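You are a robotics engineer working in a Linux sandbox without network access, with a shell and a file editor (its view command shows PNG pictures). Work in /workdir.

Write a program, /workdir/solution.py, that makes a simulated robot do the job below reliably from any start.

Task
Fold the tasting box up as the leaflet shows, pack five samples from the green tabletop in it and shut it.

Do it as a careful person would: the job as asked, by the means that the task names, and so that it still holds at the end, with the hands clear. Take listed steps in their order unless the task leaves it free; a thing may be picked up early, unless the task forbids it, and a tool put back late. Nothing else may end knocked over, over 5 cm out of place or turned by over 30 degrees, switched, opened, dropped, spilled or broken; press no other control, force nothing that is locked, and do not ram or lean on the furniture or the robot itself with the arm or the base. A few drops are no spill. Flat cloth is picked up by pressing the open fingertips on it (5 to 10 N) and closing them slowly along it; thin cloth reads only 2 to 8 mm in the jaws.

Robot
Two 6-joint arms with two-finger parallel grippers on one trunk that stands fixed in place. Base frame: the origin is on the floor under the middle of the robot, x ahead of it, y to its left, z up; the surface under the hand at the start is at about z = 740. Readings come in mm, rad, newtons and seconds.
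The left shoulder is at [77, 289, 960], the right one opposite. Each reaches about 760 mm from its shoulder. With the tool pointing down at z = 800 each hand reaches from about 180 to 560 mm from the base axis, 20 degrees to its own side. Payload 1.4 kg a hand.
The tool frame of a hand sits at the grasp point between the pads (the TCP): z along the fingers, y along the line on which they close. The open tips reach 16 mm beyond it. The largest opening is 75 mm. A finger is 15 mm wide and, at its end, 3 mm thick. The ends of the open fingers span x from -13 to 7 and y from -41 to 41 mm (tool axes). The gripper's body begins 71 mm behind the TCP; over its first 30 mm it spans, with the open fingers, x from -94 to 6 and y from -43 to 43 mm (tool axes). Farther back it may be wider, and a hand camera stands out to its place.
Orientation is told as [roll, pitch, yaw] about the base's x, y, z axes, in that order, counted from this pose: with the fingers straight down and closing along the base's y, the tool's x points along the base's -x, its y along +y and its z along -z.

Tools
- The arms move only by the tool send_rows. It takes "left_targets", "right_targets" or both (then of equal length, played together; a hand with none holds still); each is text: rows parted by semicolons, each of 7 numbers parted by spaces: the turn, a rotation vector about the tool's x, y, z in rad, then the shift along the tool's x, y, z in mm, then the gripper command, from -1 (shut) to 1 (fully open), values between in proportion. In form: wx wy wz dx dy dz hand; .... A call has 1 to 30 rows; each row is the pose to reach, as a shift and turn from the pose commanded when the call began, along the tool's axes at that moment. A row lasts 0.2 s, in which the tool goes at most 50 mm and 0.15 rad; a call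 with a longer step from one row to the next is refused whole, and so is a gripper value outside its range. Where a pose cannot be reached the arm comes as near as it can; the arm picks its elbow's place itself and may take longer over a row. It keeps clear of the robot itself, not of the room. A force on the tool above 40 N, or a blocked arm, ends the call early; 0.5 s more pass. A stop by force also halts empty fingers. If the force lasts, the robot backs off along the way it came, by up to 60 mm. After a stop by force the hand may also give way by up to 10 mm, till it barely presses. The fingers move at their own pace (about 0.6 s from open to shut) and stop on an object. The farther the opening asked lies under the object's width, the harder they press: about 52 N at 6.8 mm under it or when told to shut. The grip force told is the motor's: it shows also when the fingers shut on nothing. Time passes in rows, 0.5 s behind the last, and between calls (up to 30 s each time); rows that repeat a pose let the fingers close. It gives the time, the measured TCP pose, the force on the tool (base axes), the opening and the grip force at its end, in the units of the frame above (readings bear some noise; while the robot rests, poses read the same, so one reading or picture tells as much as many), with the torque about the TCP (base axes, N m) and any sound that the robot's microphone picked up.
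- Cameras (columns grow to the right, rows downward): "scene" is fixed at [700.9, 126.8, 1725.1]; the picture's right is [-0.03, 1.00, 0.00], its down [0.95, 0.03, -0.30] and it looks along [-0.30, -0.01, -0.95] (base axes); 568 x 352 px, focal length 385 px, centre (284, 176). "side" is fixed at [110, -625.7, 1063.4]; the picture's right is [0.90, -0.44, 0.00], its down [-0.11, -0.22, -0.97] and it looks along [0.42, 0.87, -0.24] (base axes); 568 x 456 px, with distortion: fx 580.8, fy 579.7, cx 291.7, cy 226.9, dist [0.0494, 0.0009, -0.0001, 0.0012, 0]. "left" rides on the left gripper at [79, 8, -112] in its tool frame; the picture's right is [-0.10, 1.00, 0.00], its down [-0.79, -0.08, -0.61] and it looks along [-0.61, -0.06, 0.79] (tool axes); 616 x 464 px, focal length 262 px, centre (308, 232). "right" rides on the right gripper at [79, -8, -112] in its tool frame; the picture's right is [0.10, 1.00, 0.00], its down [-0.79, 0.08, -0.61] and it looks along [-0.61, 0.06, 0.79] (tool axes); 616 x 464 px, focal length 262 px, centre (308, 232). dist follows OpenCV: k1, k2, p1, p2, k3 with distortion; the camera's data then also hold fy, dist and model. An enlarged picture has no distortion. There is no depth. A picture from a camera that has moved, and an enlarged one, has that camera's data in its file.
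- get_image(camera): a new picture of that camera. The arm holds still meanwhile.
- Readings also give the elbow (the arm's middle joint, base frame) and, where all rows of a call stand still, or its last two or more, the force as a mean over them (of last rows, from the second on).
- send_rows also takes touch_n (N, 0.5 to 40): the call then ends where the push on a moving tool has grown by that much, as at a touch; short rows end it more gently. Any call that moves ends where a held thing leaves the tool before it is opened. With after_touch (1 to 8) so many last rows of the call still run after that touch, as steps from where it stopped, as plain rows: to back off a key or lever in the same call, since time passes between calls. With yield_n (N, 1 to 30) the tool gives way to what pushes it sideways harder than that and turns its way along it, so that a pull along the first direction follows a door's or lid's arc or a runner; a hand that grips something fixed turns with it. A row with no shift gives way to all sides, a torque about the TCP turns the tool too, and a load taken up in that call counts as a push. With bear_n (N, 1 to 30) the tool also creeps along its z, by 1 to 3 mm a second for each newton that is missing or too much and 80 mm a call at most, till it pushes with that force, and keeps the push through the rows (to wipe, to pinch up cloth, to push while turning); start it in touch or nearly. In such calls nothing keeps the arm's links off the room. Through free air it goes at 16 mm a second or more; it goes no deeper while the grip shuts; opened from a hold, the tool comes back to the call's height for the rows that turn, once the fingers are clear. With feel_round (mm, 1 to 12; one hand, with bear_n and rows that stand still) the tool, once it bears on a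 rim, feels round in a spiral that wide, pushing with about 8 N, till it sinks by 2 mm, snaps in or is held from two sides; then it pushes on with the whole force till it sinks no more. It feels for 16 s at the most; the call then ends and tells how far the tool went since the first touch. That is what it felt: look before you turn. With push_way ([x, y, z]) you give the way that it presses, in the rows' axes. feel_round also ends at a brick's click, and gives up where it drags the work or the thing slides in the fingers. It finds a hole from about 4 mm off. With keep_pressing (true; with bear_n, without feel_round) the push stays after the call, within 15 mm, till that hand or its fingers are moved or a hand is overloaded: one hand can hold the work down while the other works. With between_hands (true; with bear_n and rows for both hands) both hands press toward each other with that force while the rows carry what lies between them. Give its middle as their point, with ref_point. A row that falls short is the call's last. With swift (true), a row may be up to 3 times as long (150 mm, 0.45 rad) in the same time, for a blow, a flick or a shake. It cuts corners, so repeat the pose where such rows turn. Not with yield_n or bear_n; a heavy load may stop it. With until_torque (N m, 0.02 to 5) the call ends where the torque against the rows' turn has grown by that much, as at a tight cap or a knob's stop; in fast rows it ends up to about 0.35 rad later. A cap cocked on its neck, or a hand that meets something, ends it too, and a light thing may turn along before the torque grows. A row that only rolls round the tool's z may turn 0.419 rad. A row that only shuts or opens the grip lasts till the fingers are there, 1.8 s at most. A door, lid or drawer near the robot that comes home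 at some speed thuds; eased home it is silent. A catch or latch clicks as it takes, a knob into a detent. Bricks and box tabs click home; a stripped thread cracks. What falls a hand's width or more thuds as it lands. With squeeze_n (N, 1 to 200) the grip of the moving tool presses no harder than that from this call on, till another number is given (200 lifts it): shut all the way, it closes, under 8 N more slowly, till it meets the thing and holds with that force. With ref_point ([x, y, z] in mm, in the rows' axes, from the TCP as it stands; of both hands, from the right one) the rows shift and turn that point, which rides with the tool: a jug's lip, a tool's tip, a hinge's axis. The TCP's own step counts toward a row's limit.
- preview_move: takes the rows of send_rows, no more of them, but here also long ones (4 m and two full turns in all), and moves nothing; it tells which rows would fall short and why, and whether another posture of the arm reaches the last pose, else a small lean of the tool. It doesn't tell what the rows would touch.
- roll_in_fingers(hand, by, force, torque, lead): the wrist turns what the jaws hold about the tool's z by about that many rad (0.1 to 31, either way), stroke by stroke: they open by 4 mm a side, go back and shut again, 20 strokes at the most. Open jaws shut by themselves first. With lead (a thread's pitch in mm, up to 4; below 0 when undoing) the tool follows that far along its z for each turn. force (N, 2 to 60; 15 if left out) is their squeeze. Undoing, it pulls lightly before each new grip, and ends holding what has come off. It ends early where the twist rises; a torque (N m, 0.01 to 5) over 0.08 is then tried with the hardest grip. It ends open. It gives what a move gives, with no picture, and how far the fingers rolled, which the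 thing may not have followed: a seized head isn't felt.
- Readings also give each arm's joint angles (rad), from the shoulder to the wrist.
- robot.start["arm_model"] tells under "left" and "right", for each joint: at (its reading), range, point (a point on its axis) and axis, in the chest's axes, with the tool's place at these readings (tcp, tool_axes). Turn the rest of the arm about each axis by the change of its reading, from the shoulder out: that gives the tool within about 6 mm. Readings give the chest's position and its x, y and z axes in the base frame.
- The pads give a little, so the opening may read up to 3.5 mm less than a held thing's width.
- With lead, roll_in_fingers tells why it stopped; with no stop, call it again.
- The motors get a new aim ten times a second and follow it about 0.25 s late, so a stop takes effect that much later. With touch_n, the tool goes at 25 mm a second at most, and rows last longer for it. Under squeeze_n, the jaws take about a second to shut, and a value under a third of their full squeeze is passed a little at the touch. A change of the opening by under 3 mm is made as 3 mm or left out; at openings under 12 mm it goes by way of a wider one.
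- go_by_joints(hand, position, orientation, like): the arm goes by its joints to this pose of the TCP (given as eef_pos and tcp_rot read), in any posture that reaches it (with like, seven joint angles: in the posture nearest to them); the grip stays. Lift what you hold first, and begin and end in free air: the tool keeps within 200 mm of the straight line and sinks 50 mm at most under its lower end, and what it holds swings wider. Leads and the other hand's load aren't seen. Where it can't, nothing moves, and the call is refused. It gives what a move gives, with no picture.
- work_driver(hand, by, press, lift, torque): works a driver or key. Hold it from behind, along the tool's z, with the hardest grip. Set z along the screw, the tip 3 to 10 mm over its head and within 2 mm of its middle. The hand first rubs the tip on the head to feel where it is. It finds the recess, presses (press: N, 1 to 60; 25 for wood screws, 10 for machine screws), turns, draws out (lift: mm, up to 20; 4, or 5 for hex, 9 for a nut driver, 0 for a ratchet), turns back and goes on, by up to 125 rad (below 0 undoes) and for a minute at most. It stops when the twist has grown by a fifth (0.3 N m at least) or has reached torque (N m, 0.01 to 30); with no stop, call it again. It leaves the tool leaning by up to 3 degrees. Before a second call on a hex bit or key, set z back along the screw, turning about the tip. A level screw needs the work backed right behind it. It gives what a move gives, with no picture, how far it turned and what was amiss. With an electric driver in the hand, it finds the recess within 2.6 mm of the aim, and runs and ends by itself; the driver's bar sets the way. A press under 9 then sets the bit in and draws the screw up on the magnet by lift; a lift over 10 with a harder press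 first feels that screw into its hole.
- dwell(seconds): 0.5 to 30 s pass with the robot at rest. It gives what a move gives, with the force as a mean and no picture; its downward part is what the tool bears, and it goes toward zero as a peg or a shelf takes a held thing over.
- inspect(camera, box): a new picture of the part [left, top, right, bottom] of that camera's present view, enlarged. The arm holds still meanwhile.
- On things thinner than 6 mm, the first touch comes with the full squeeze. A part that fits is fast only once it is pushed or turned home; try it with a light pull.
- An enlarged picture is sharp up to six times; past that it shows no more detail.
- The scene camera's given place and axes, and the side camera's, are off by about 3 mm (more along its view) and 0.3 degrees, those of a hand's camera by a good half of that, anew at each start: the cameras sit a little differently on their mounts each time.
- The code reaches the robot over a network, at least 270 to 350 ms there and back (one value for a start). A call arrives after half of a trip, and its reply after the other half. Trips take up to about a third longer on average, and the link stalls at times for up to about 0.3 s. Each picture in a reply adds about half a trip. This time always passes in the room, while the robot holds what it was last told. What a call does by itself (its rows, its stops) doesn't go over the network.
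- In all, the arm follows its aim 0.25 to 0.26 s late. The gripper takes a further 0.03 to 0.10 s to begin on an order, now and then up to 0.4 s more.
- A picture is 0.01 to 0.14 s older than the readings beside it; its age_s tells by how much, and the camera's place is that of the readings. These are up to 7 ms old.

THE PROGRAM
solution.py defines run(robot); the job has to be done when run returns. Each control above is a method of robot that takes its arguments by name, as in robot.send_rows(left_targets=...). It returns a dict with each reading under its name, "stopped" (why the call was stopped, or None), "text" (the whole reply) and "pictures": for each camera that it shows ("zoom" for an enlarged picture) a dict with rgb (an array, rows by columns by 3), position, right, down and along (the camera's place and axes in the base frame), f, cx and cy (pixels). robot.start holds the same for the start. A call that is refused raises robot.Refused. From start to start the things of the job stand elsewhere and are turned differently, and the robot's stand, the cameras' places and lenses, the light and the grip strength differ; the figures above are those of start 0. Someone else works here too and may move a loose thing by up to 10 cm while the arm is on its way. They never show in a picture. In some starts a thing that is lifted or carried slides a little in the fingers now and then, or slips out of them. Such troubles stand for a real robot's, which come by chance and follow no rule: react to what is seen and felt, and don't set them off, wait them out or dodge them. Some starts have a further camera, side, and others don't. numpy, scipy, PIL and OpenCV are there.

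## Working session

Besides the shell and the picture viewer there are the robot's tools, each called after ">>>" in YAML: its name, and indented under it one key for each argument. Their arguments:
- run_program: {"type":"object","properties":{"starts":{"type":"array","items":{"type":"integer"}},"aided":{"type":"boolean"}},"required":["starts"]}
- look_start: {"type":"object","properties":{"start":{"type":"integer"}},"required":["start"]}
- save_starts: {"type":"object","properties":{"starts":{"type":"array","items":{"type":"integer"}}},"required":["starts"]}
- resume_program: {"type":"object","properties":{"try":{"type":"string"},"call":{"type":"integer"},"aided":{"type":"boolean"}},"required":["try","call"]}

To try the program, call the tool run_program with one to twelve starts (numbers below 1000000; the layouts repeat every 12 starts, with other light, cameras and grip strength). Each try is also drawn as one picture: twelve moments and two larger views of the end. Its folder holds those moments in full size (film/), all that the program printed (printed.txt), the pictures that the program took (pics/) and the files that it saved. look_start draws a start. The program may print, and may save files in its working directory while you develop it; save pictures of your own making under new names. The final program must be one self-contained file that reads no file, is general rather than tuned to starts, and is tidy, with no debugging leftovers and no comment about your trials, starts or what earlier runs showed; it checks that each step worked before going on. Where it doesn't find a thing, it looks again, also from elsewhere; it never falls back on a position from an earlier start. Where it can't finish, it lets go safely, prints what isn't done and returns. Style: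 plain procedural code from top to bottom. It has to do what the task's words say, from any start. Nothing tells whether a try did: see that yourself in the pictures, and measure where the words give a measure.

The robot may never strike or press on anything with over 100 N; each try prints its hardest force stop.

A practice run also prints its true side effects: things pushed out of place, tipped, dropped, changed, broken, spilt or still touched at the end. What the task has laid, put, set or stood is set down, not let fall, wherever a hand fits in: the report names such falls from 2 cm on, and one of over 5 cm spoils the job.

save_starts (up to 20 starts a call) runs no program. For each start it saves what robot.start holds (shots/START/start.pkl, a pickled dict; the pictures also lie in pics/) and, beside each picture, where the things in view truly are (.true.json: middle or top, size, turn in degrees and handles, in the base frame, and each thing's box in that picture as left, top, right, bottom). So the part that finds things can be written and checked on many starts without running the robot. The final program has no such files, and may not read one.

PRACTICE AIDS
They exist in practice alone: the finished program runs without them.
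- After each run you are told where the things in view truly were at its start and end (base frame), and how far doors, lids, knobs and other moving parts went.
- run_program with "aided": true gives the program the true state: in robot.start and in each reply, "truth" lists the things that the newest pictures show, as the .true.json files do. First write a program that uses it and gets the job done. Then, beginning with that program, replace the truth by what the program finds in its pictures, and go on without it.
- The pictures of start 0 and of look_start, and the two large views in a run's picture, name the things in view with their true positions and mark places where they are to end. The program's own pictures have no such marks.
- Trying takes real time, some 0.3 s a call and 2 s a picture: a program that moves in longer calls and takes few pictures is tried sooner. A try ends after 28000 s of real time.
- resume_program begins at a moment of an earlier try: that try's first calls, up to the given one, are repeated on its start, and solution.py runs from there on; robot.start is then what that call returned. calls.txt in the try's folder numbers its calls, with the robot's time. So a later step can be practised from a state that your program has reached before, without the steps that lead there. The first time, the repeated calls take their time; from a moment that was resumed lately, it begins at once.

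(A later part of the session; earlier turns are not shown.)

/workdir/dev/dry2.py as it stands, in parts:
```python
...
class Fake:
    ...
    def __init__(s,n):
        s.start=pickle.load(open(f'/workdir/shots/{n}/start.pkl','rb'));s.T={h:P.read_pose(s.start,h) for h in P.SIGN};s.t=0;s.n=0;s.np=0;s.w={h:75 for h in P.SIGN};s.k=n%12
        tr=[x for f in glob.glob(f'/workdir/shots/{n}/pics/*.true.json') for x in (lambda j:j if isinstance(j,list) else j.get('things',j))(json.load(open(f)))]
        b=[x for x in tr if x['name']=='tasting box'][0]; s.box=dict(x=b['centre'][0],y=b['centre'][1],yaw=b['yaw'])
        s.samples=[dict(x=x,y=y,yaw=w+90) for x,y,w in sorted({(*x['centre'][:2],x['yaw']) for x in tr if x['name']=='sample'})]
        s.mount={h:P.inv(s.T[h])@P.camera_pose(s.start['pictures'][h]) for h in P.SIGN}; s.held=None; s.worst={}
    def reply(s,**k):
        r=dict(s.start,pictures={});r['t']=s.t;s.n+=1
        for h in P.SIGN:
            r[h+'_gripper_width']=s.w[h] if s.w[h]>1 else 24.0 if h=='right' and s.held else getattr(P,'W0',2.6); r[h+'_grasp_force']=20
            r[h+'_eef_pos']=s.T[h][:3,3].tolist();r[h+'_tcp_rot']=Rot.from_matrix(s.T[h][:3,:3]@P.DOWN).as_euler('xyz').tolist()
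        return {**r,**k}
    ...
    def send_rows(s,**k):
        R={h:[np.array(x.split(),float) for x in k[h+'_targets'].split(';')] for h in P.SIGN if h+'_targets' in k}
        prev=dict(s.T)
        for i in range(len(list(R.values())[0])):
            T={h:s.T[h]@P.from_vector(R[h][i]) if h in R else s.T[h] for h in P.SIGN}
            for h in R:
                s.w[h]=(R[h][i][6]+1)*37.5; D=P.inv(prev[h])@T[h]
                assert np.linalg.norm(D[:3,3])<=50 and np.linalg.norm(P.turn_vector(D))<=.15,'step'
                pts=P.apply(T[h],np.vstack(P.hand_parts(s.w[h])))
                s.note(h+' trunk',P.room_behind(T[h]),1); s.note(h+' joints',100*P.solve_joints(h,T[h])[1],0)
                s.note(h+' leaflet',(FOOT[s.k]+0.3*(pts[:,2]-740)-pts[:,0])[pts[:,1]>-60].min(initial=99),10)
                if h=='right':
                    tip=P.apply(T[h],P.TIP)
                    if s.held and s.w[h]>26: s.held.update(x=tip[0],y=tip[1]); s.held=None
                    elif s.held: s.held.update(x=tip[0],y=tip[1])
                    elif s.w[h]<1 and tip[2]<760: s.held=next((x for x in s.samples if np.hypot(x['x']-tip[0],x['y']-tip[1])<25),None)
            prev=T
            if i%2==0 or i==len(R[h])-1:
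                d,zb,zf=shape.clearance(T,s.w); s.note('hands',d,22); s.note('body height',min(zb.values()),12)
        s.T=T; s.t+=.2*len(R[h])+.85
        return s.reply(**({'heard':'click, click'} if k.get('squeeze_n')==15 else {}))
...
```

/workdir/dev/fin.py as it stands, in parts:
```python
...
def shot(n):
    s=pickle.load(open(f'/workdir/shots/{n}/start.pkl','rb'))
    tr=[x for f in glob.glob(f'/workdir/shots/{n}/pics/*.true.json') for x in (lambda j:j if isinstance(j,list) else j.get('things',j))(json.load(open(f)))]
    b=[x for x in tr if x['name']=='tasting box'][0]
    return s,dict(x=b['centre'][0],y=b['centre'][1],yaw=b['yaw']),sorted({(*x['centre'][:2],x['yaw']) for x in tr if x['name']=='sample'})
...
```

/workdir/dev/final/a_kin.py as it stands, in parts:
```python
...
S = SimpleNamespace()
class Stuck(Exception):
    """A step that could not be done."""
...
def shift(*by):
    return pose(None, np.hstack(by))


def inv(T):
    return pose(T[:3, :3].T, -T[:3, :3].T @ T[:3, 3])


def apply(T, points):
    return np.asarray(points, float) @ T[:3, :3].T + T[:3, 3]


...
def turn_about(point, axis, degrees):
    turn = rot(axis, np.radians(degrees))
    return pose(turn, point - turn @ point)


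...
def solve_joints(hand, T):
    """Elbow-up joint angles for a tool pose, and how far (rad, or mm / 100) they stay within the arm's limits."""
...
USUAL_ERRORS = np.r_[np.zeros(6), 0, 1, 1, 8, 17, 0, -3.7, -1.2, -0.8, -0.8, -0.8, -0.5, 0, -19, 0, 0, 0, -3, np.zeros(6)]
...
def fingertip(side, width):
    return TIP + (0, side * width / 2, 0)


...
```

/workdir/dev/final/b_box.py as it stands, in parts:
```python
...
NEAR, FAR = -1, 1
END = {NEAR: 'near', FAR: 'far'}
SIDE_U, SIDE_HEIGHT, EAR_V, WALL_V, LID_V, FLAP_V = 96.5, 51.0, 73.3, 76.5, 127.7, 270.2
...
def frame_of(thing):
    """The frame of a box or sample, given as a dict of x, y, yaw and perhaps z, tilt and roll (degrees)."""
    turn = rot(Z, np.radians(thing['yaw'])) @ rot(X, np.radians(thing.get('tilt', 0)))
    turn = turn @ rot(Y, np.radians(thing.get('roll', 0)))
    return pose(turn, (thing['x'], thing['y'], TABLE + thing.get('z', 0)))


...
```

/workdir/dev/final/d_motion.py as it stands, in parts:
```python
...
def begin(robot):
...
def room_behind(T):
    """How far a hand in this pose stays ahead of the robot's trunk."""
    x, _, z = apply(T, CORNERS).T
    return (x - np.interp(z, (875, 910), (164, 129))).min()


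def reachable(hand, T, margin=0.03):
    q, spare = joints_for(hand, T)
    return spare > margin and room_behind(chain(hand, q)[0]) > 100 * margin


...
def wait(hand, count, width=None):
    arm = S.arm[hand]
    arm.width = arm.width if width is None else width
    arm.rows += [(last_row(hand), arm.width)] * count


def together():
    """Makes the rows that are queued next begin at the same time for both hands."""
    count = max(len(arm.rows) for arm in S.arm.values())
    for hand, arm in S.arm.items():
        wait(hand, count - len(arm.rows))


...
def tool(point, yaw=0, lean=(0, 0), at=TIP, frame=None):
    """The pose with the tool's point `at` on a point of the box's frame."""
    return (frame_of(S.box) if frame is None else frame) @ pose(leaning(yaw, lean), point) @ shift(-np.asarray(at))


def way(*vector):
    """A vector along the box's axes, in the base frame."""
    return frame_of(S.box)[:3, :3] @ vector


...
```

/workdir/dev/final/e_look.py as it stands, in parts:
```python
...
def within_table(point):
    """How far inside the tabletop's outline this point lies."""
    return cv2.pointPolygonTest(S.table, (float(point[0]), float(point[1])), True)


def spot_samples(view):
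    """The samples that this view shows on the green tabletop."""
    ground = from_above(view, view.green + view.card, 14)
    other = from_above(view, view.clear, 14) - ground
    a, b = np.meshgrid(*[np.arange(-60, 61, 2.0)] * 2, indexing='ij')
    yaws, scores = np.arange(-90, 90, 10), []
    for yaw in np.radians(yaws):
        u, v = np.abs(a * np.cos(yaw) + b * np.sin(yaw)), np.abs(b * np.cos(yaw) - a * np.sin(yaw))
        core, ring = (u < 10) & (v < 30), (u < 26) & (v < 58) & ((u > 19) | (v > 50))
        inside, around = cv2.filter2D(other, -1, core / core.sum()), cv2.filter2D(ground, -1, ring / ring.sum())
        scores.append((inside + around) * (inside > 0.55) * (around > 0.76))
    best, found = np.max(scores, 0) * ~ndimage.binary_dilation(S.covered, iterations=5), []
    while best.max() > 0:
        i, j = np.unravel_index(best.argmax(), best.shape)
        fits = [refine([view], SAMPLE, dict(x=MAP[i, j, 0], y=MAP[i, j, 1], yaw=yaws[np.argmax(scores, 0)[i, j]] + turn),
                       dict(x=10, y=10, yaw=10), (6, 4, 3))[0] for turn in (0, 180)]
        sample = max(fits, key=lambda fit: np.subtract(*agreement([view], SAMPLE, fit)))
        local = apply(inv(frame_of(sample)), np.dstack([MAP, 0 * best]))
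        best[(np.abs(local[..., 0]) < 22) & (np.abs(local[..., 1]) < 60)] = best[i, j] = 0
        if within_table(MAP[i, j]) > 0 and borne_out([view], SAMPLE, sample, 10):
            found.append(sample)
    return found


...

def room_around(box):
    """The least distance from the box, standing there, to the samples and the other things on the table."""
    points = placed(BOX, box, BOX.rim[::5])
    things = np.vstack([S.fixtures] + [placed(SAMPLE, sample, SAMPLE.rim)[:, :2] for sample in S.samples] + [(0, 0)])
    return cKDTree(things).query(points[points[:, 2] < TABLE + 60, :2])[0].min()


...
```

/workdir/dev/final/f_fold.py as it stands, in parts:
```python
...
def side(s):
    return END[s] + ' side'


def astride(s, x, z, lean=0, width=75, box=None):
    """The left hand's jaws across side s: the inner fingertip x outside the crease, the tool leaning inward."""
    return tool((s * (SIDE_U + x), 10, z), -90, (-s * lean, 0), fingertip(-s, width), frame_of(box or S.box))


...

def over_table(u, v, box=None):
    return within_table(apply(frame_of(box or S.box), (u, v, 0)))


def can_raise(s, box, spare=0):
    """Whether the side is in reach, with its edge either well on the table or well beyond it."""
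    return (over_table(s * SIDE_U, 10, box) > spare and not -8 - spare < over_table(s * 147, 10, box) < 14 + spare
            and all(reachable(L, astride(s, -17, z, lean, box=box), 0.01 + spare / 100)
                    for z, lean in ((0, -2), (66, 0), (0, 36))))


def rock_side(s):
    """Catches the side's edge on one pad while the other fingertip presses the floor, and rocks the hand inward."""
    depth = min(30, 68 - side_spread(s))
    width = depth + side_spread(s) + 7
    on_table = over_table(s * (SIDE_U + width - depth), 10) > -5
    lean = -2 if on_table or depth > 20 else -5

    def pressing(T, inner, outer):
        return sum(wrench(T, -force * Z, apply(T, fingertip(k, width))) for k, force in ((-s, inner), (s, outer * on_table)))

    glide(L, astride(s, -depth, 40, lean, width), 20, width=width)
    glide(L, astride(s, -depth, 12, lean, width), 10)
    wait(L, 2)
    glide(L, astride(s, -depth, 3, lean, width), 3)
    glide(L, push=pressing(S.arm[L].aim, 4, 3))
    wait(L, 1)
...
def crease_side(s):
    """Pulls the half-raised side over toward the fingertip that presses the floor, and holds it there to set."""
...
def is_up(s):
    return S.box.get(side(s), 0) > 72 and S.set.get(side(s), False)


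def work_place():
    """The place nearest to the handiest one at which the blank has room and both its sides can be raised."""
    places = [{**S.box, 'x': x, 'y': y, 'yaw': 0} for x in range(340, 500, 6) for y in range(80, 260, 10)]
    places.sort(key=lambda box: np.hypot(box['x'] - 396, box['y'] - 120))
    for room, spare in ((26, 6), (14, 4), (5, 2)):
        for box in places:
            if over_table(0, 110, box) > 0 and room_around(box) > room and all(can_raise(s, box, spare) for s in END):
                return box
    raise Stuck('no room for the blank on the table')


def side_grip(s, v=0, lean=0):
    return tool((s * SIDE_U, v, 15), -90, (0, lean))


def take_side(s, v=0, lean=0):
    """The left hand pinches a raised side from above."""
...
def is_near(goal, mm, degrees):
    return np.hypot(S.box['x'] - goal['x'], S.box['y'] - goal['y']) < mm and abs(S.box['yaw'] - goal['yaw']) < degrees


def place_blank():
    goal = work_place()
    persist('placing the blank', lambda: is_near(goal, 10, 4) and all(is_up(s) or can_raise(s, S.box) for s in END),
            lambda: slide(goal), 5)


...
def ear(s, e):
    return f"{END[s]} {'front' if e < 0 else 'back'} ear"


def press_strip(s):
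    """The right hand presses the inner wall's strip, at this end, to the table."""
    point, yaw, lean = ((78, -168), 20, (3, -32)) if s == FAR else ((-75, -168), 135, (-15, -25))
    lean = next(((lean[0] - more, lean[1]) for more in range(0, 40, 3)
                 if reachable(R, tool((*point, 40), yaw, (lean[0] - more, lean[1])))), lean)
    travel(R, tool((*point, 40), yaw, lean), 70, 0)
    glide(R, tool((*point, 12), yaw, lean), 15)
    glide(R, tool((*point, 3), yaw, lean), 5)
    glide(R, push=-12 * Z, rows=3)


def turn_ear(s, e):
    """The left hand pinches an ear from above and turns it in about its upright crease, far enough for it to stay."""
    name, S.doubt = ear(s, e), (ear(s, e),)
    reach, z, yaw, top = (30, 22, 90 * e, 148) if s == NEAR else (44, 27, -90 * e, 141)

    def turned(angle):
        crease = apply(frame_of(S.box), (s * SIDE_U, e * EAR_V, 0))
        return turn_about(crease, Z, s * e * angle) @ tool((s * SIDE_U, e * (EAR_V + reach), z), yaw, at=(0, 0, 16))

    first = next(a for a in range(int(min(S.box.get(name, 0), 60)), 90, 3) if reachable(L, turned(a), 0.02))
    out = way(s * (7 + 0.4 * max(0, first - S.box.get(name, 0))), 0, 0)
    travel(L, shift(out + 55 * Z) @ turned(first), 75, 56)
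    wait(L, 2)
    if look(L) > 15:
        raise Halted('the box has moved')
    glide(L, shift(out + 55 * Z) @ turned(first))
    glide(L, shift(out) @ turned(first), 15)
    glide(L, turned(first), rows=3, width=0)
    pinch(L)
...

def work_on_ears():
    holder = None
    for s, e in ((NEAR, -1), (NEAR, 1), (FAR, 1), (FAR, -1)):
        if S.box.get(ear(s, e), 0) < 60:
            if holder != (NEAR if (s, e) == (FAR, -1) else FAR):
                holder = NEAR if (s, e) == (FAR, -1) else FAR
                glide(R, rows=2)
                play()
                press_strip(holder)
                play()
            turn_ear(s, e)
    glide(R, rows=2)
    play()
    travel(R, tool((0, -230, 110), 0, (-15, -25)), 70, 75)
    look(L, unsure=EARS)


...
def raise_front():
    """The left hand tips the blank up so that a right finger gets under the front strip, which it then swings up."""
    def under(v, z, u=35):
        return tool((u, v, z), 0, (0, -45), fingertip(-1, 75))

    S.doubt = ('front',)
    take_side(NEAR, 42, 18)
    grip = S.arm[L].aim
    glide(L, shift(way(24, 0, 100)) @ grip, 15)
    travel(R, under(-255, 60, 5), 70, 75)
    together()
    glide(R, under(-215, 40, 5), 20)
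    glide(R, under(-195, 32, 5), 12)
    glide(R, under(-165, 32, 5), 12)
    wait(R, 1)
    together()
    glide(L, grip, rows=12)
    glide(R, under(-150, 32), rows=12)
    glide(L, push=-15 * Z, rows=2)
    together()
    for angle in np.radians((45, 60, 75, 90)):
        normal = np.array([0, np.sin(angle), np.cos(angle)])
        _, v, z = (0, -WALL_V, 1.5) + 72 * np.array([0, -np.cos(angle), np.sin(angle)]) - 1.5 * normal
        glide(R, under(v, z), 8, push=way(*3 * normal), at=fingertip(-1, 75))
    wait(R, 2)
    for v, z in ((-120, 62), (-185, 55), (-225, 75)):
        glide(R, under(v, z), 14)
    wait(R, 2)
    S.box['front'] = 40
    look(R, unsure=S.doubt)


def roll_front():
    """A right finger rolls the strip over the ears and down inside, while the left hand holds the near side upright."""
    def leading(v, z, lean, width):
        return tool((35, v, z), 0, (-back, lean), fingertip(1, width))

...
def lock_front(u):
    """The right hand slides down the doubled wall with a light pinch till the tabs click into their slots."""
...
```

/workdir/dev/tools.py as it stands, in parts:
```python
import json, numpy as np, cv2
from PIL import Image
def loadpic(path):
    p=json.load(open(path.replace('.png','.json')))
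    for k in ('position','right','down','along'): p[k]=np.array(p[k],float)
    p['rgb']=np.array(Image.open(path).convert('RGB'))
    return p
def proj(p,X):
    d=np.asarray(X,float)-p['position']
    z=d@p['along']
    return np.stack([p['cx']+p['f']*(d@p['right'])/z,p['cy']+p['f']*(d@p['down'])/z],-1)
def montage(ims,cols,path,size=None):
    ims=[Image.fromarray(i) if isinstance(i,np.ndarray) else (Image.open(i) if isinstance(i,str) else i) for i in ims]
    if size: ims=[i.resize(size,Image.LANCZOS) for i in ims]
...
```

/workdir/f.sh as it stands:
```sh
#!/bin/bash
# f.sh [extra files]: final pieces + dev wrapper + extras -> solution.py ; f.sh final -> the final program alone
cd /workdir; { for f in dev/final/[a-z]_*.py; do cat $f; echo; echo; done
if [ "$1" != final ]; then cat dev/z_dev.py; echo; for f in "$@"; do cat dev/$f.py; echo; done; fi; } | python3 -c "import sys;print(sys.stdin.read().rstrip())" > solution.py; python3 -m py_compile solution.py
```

```bash
cd /workdir; cat > dev/maps.py <<'E'
# reach maps of primitives: min joint margin (x100) / trunk room over box places
exec(open('/workdir/dev/fin.py').read())
import copy
USUAL_ERRORS[:]=0
begin(SimpleNamespace(start=shot(0)[0]))
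S.table=np.array([[[100,-600]],[[900,-600]],[[900,600]],[[100,600]]],np.float32); S.set={}; S.samples=[]; S.fixtures=np.zeros((1,2))
W=[]
def joints_for(hand,T): return solve_joints(hand,T)
def glide(hand,T=None,*a,**k):
    if T is None: return
    q,m=solve_joints(hand,T); W.append((min(m*100,room_behind(T)),hand,sys._getframe(1).f_lineno,'T' if room_behind(T)<m*100 else 'j')); S.arm[hand].aim=T
def travel(hand,T,*a,**k): glide(hand,T)
play=wait=together=dwell=pinch=rise=regain=lambda *a,**k:None
def look(*a,**k): return 0
def here(h): return S.arm[h].aim
def opening(h): return 60
def holds_card(h): return True
S.reply=dict(S.reply,left_grasp_force=20)
def chart(name,f,base,xs=range(360,470,20),ys=range(60,260,40),yaws=(-20,0,20)):
    print('==',name,' x:',*xs,' yaws',*yaws)
    for y in ys:
        row=[]
        for yaw in yaws:
            for x in xs:
                S.box=dict(base,x=x,y=y,yaw=yaw); W.clear(); S.heard=''
                try: f()
                except StopIteration: W.append((-99,'','','j'))
                m=min(W); row.append('%3d%s'%(max(-99,min(99,m[0])),(m[1][:1] if m[3]=='j' else 'T') if m[0]<5 else ' '))
            row.append('|')
        print('%4d'%y,*row)
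E
cat > /tmp/m1.py <<'E'
exec(open('/workdir/dev/maps.py').read())
def sd(s):
    glide(L,astride(s,-20,66)); rock_side(s); S.box[side(s)]=30; rock_side(s); S.box[side(s)]=50; crease_side(s); S.box[side(s)]=70; crease_side(s)
chart('far',lambda:sd(1),{},yaws=(0,15,30)); chart('near',lambda:sd(-1),{},yaws=(0,15,30))
chart('ears',work_on_ears,{},yaws=(0,15,30))
chart('raise front',raise_front,{},yaws=(-15,0,15))
chart('roll',lambda:(roll_front(),lock_front(10)),{},ys=range(20,220,40),yaws=(-15,0,15))
E
python3 /tmp/m1.py
```

```text
== far  x: 360 380 400 420 440 460  yaws 0 15 30
  60  25    8   -8l -25l -42l -60l |  39   22    4l -13l -31l -49l |  47   40   23    5  -13l -31l |
 100  44   28   10   -7l -25l -43l |  48   39   21    2l -15l -34l |  53   47   37   19    0l -18l |
 140  50   44   26    8   -9l -28l |  53   47   35   16   -2l -21l |  57   51   44   30   11   -8l |
 180  55   49   40   21    2l -16l |  57   51   44   26    7  -11l |  60   54   48   38   19    0l |
 220  59   53   46   31   12   -6l |  60   54   47   34   15   -4l |  62   56   50   43   24    4l |
== near  x: 360 380 400 420 440 460  yaws 0 15 30
  60  12   23   16    8   -1l -15l |  13   33   26   17    7   -6l |  18   38   41   32   22    9  |
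 100  12   29   22   15    7   -2l |  13   33   31   23   14    4l |  18   38   44   36   27   17  |
 140  12   32   27   20   13    4l |  13   33   34   27   19   10  |  18   38   45   38   30   21  |
 180  12   32   30   24   17    9  |  13   33   36   29   22   14  |  18   38   45   38   31   23  |
 220  12   32   33   27   20   13  |  13   33   36   30   23   16  |  18   38   44   38   31   23  |
== ears  x: 360 380 400 420 440 460  yaws 0 15 30
  60  -5T  -7l -99 -99 -99 -99 |  -3l  -6l -99 -99 -99 -99 | -43r -46r -48r -99 -99 -99 |
 100  -5T   6   -2l -99 -99 -99 |  -1l   2l  -2l -99 -99 -99 | -30r -33r -35r -38r -99 -99 |
 140  -5T   2l   4l   2l -99 -99 |  -6T   4l   0l  -2l -99 -99 | -18r -22r -25r -27r -30r -99r |
 180  -5T   5    7    8    1l -99 |  -6T   4T   3l   4l  -5l -99 |  -8T -12r -15r -18r -33r -99r |
 220  -5T  13   15    8   14   -3l |  -6T   4T   5    4r   2l -11l |  -8T  -7T -10r -28r -99r -99r |
== raise front  x: 360 380 400 420 440 460  yaws -15 0 15
  60  30   50   69   66   62   58  |  31   51   71   71   64   45  |  17   29   16   -9r -22r -42r |
 100  30   50   64   61   59   57  |  31   51   68   71   53   34  |  17   35   16   -3r -23r -43r |
 140  30   50   51   49   47   46  |  31   51   61   56   38   20  |  17   26    9   -9r -27r -47r |
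 180  30   37   36   34   34   33  |  31   49   55   38   20    3r |  17    8   -9r -26r -44r -62r |
 220  19   19   19   19   20   20  |  31   48   33   17    0r -16r |   3r -12r -29r -46r -63r -80r |
== roll  x: 360 380 400 420 440 460  yaws -15 0 15
  20  30   50   69   78   72   56  |  31   51   71   74   57   40  |  17   37   57   57   41   24  |
  60  30   50   69   65   49   33  |  31   51   66   50   35   19  |  17   37   50   34   18    2r |
 100  30   50   53   39   24    9  |  31   51   39   25   10   -4r |  17   37   24    9    2r   3r |
 140  30   37   24   11   -2r -11r |  31   25   11   -1r  -9r  -3r |  17   10   -3r  -1r   0r   1r |
 180  19    7   -5r -13r -14r -14r |   7   -4r -11r  -6r  -6r  -7r |   0r  -4r  -2r   0r   2r  -3r |
```

```bash
cd /workdir; python3 - <<'P'
p='/workdir/dev/final/f_fold.py'; s=open(p).read()
a=s.index("def can_raise"); b=s.index("def rock_side")
s=s[:a]+'''def can_raise(s, box, spare=0):
    """Whether the side is in reach, with its edge either well on the table or well beyond it."""
    return (over_table(s * (SIDE_U - 17), 10, box) > 3 + spare / 2 and not -8 - spare < over_table(s * 147, 10, box) < 14 + spare
            and all(reachable(L, astride(s, -17, z, lean, box=box), 0.02 + spare / 70)
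                    for z, lean in ((0, -2), (66, 0), (0, 36))))


def ear_grip(s, e, angle, box=None):
    """The left hand's pinch, from above, on an ear that is turned in by this angle."""
    frame = frame_of(box or S.box)
    reach, z, yaw = (30, 22, 90 * e) if s == NEAR else (44, 27, -90 * e)
    return (turn_about(apply(frame, (s * SIDE_U, e * EAR_V, 0)), Z, s * e * angle)
            @ tool((s * SIDE_U, e * (EAR_V + reach), z), yaw, at=(0, 0, 16), frame=frame))


def is_handy(box, spare=0):
    """Whether what is left to do on the sides and ears can be done with the blank at this place."""
    return (all(is_up(s) or can_raise(s, box, spare) for s in END) and over_table(-75, -168, box) > 2
            and over_table(0, 90, box) > 0 and reachable(L, ear_grip(FAR, -1, 24, box), 0.03 + spare / 100))


'''+s[b:]
a=s.index("def work_place"); b=s.index("def side_grip")
s=s[:a]+'''def work_place():
    """The place nearest to the handiest one at which the blank has room and can be worked on."""
    places = [{**S.box, 'x': x, 'y': y, 'yaw': 0} for x in range(370, 470, 5) for y in range(120, 260, 10)]
    places.sort(key=lambda box: np.hypot(box['x'] - 395, (box['y'] - 165) / 2))
    for room, spare in ((26, 7), (14, 4), (5, 2)):
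        for box in places:
            if room_around(box) > room and is_handy(box, spare):
                return box
    raise Stuck('no room for the blank on the table')


'''+s[b:]
s=s.replace("lambda: is_near(goal, 10, 4) and all(is_up(s) or can_raise(s, S.box) for s in END),\n            lambda","lambda: is_near(goal, 14, 5) and is_handy(S.box), lambda")
a=s.index("    name, S.doubt = ear(s, e)"); b=s.index("    first = next(")
s=s[:a]+'''    def turned(angle):
        return ear_grip(s, e, angle)

    name, S.doubt, top = ear(s, e), (ear(s, e),), 148 if s == NEAR else 141
'''+s[b:]
s=s.replace("""    first = next(a for a in range(int(min(S.box.get(name, 0), 60)), 90, 3) if reachable(L, turned(a), 0.02))
""","""    first = next((a for a in range(int(np.clip(S.box.get(name, 0), 0, 60)), 63, 3) if reachable(L, turned(a), 0.04)), 24)
""")
s=s.replace("""def work_on_ears():
""","""def work_on_ears():
    place_blank()
""")
s=s.replace("""    grip = S.arm[L].aim
    glide(L, shift(way(24, 0, 100)) @ grip, 15)
    travel(R""","""    S.box['x'] += max(0, 8 - over_table(-SIDE_U, 42))
    grip = side_grip(NEAR, 42, 18)
    glide(L, shift(way(24, 0, 100)) @ grip, 15)
    travel(R""")
s=s.replace("""        return tool((u, v, z), 0, (0, -45), fingertip(-1, 75))
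""","""        return tool((u, v, z), 0, (0, -45), fingertip(-1, 75))
""")
s=s.replace("""        take_side(NEAR, 42, 18)
        glide(L, push=-15 * Z, rows=2)
    back =""","""        take_side(NEAR, 42, 18)
    grip, start = inv(frame_of(S.box)) @ S.arm[L].aim, S.box['y']
    while S.box['y'] > 70 and room_around({**S.box, 'y': S.box['y'] - 5}, 32) > 18:
        S.box['y'] -= 5
    if S.box['y'] < start:
        glide(L, shift(0, 0, 3) @ S.arm[L].aim, rows=2)
        glide(L, shift(0, 0, 3) @ frame_of(S.box) @ grip, 12)
    glide(L, frame_of(S.box) @ grip, push=-15 * Z, rows=3)
    travel(R, tool((35, -190, 66), 0, (-13, -32), fingertip(1, 16)), 60, 16)
    together()
    look(R, unsure=('front',))
    back =""")
s=s.replace("""    together()
    glide(R, leading(-185, 62, -32, 56), 20, width=56)
    for v, z, lean, width, force in ((-158, 56, -32, 56, (0, 0)), (-135, 68, -30, 56, (1, 1)), (-108, 80, -28, 56, (1.5, 0.5)),""",
"""    glide(R, leading(-185, 58, -32, 16), 20)
    for v, z, lean, width, force in ((-158, 56, -32, 16, (0, 0)), (-135, 68, -30, 34, (1, 1)), (-108, 80, -28, 56, (1.5, 0.5)),""")
s=s.replace("""    for v, z in ((-120, 62), (-185, 55), (-225, 75)):
        glide(R, under(v, z), 14)
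    wait(R, 2)
    S.box['front'] = 40
    look(R, unsure=S.doubt)
""","""    for v, z in ((-120, 62), (-185, 55), (-225, 75)):
        glide(R, under(v, z), 14)
    wait(R, 2)
    S.box['front'] = 40
    look(R, unsure=S.doubt)
""")
s=s.replace("((-75, -168), 135, (-15, -25))","((-75, -168), 135, (-15, -38))")
open(p,'w').write(s)
p='/workdir/dev/final/e_look.py'; s=open(p).read()
s=s.replace("def room_around(box):","def room_around(box, height=60):").replace("TABLE + 60, :2]","TABLE + height, :2]").replace("The least distance from the box, standing there, to the samples and the other things on the table.","The least distance from the box's parts under this height to the samples and the other things on the table.")
s=s.replace("""def spot_samples""","""def over_table(u, v, box=None):
    return within_table(apply(frame_of(box or S.box), (u, v, 0)))


def spot_samples""")
open(p,'w').write(s)
p='/workdir/dev/final/f_fold.py'; s=open(p).read()
s=s.replace("""def over_table(u, v, box=None):
    return within_table(apply(frame_of(box or S.box), (u, v, 0)))


""","")
open(p,'w').write(s)
p='/workdir/dev/dry2.py'; s=open(p).read()
s=s.replace("24.0 if h=='right' and s.held else","24.0 if h=='right' and s.held else 60.0 if h=='left' and s.sq==14 else").replace("s.held=None; s.worst={}","s.held=None; s.worst={}; s.sq=200").replace("        prev=dict(s.T)\n","        prev=dict(s.T); s.sq=k.get('squeeze_n',s.sq)\n")
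open(p,'w').write(s)
P
cat > d12.sh <<'E'
#!/bin/bash
# dry run on several starts (default all 12), two at a time
cd /workdir; a=(${@:-0 1 2 3 4 5 6 7 8 9 10 11}); h=$(( (${#a[@]}+1)/2 )); : > /tmp/d2
V=1 python3 dev/dry2.py ${a[@]:0:$h} > /tmp/d1 2>&1 &
[ ${#a[@]} -gt 1 ] && V=1 python3 dev/dry2.py ${a[@]:$h} > /tmp/d2 2>&1; wait
cat /tmp/d1 /tmp/d2 | grep -v "^ *[0-9]* *#\|====\|blank x\|samples \[\|table edge\|place.*fs=" | uniq -f1 | cut -c1-400
E
chmod +x d12.sh; ./f.sh && ./d12.sh
```

```text
STUCK in place_blank no room for the blank on the table pb#4
== start 0 time 4 calls 4 pics 3 cpu 5 {}
   4 STUCK no room for the blank on the table
reached END pb#4 rs#11 tei#103 ff#144 wall 25
== start 1 time 399 calls 164 pics 58 cpu 25 {('fold_front', 'hands'): (18, 156)}
   4 place x=410 y=160 yaw=0 room 37
reached END pb#4 rs#11 tei#105 ff#139 wall 24
== start 2 time 390 calls 160 pics 54 cpu 24 {('fold_front', 'hands'): (18, 152)}
   5 place x=395 y=160 yaw=0 room 36
turning the ears in: the left hand cannot reach there; looking again
STUCK in turn_ears_in turning the ears in pb#4 rs#11 tei#110
== start 3 time 365 calls 157 pics 49 cpu 28 {}
   4 place x=430 y=170 yaw=0 room 5
 361 STUCK turning the ears in
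reached END pb#4 rs#12 tei#106 ff#140 wall 24
== start 4 time 393 calls 160 pics 54 cpu 24 {('fold_front', 'hands'): (19, 152)}
   6 place x=395 y=160 yaw=0 room 30
reached END pb#4 rs#12 tei#104 ff#138 wall 25
== start 5 time 396 calls 159 pics 54 cpu 25 {('fold_front', 'hands'): (18, 151)}
   5 place x=430 y=170 yaw=0 room 145
reached END pb#4 rs#11 tei#103 ff#137 wall 25
== start 6 time 390 calls 157 pics 54 cpu 25 {('fold_front', 'hands'): (17, 149)}
   4 place x=395 y=210 yaw=0 room 32
reached END pb#4 rs#11 tei#103 ff#137 wall 24
== start 7 time 391 calls 157 pics 54 cpu 24 {('fold_front', 'hands'): (18, 149)}
   5 place x=390 y=160 yaw=0 room 31
reached END pb#4 rs#11 tei#105 ff#146 wall 26
== start 8 time 401 calls 166 pics 58 cpu 26 {('fold_front', 'hands'): (18, 158)}
   5 place x=410 y=160 yaw=0 room 63
reached END pb#4 rs#11 tei#103 ff#144 wall 25
== start 9 time 401 calls 165 pics 58 cpu 25 {('fold_front', 'hands'): (18, 157)}
   5 place x=410 y=130 yaw=0 room 53
STUCK in place_blank no room for the blank on the table pb#4
== start 10 time 4 calls 4 pics 3 cpu 5 {}
   4 STUCK no room for the blank on the table
reached END pb#4 rs#11 tei#103 ff#137 wall 25
== start 11 time 389 calls 157 pics 54 cpu 25 {('fold_front', 'hands'): (18, 149)}
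   4 place x=395 y=170 yaw=0 room 32
```

```bash
cd /workdir && ls && ls dev dev/final && wc -l dev/final/*.py
```

```text
__pycache__
b.sh
d12.sh
dev
f.sh
mm.sh
pics
runs
shots
solution.py
start0
dev:
boxmodel.py
dry.py
dry2.py
exp.py
exp_a.py
exp_c.py
exp_id.py
f_fold_carry.bak
fin.py
final
fit0.py
fold1.py
fold2.py
kin.py
maps.py
move0.py
move1.py
move2.py
shape.py
tools.py
z_dev.py

dev/final:
a_kin.py
b_box.py
c_vision.py
d_motion.py
e_look.py
f_fold.py
h_run.py
  182 dev/final/a_kin.py
   89 dev/final/b_box.py
  198 dev/final/c_vision.py
  187 dev/final/d_motion.py
  234 dev/final/e_look.py
  431 dev/final/f_fold.py
   33 dev/final/h_run.py
 1354 total
```

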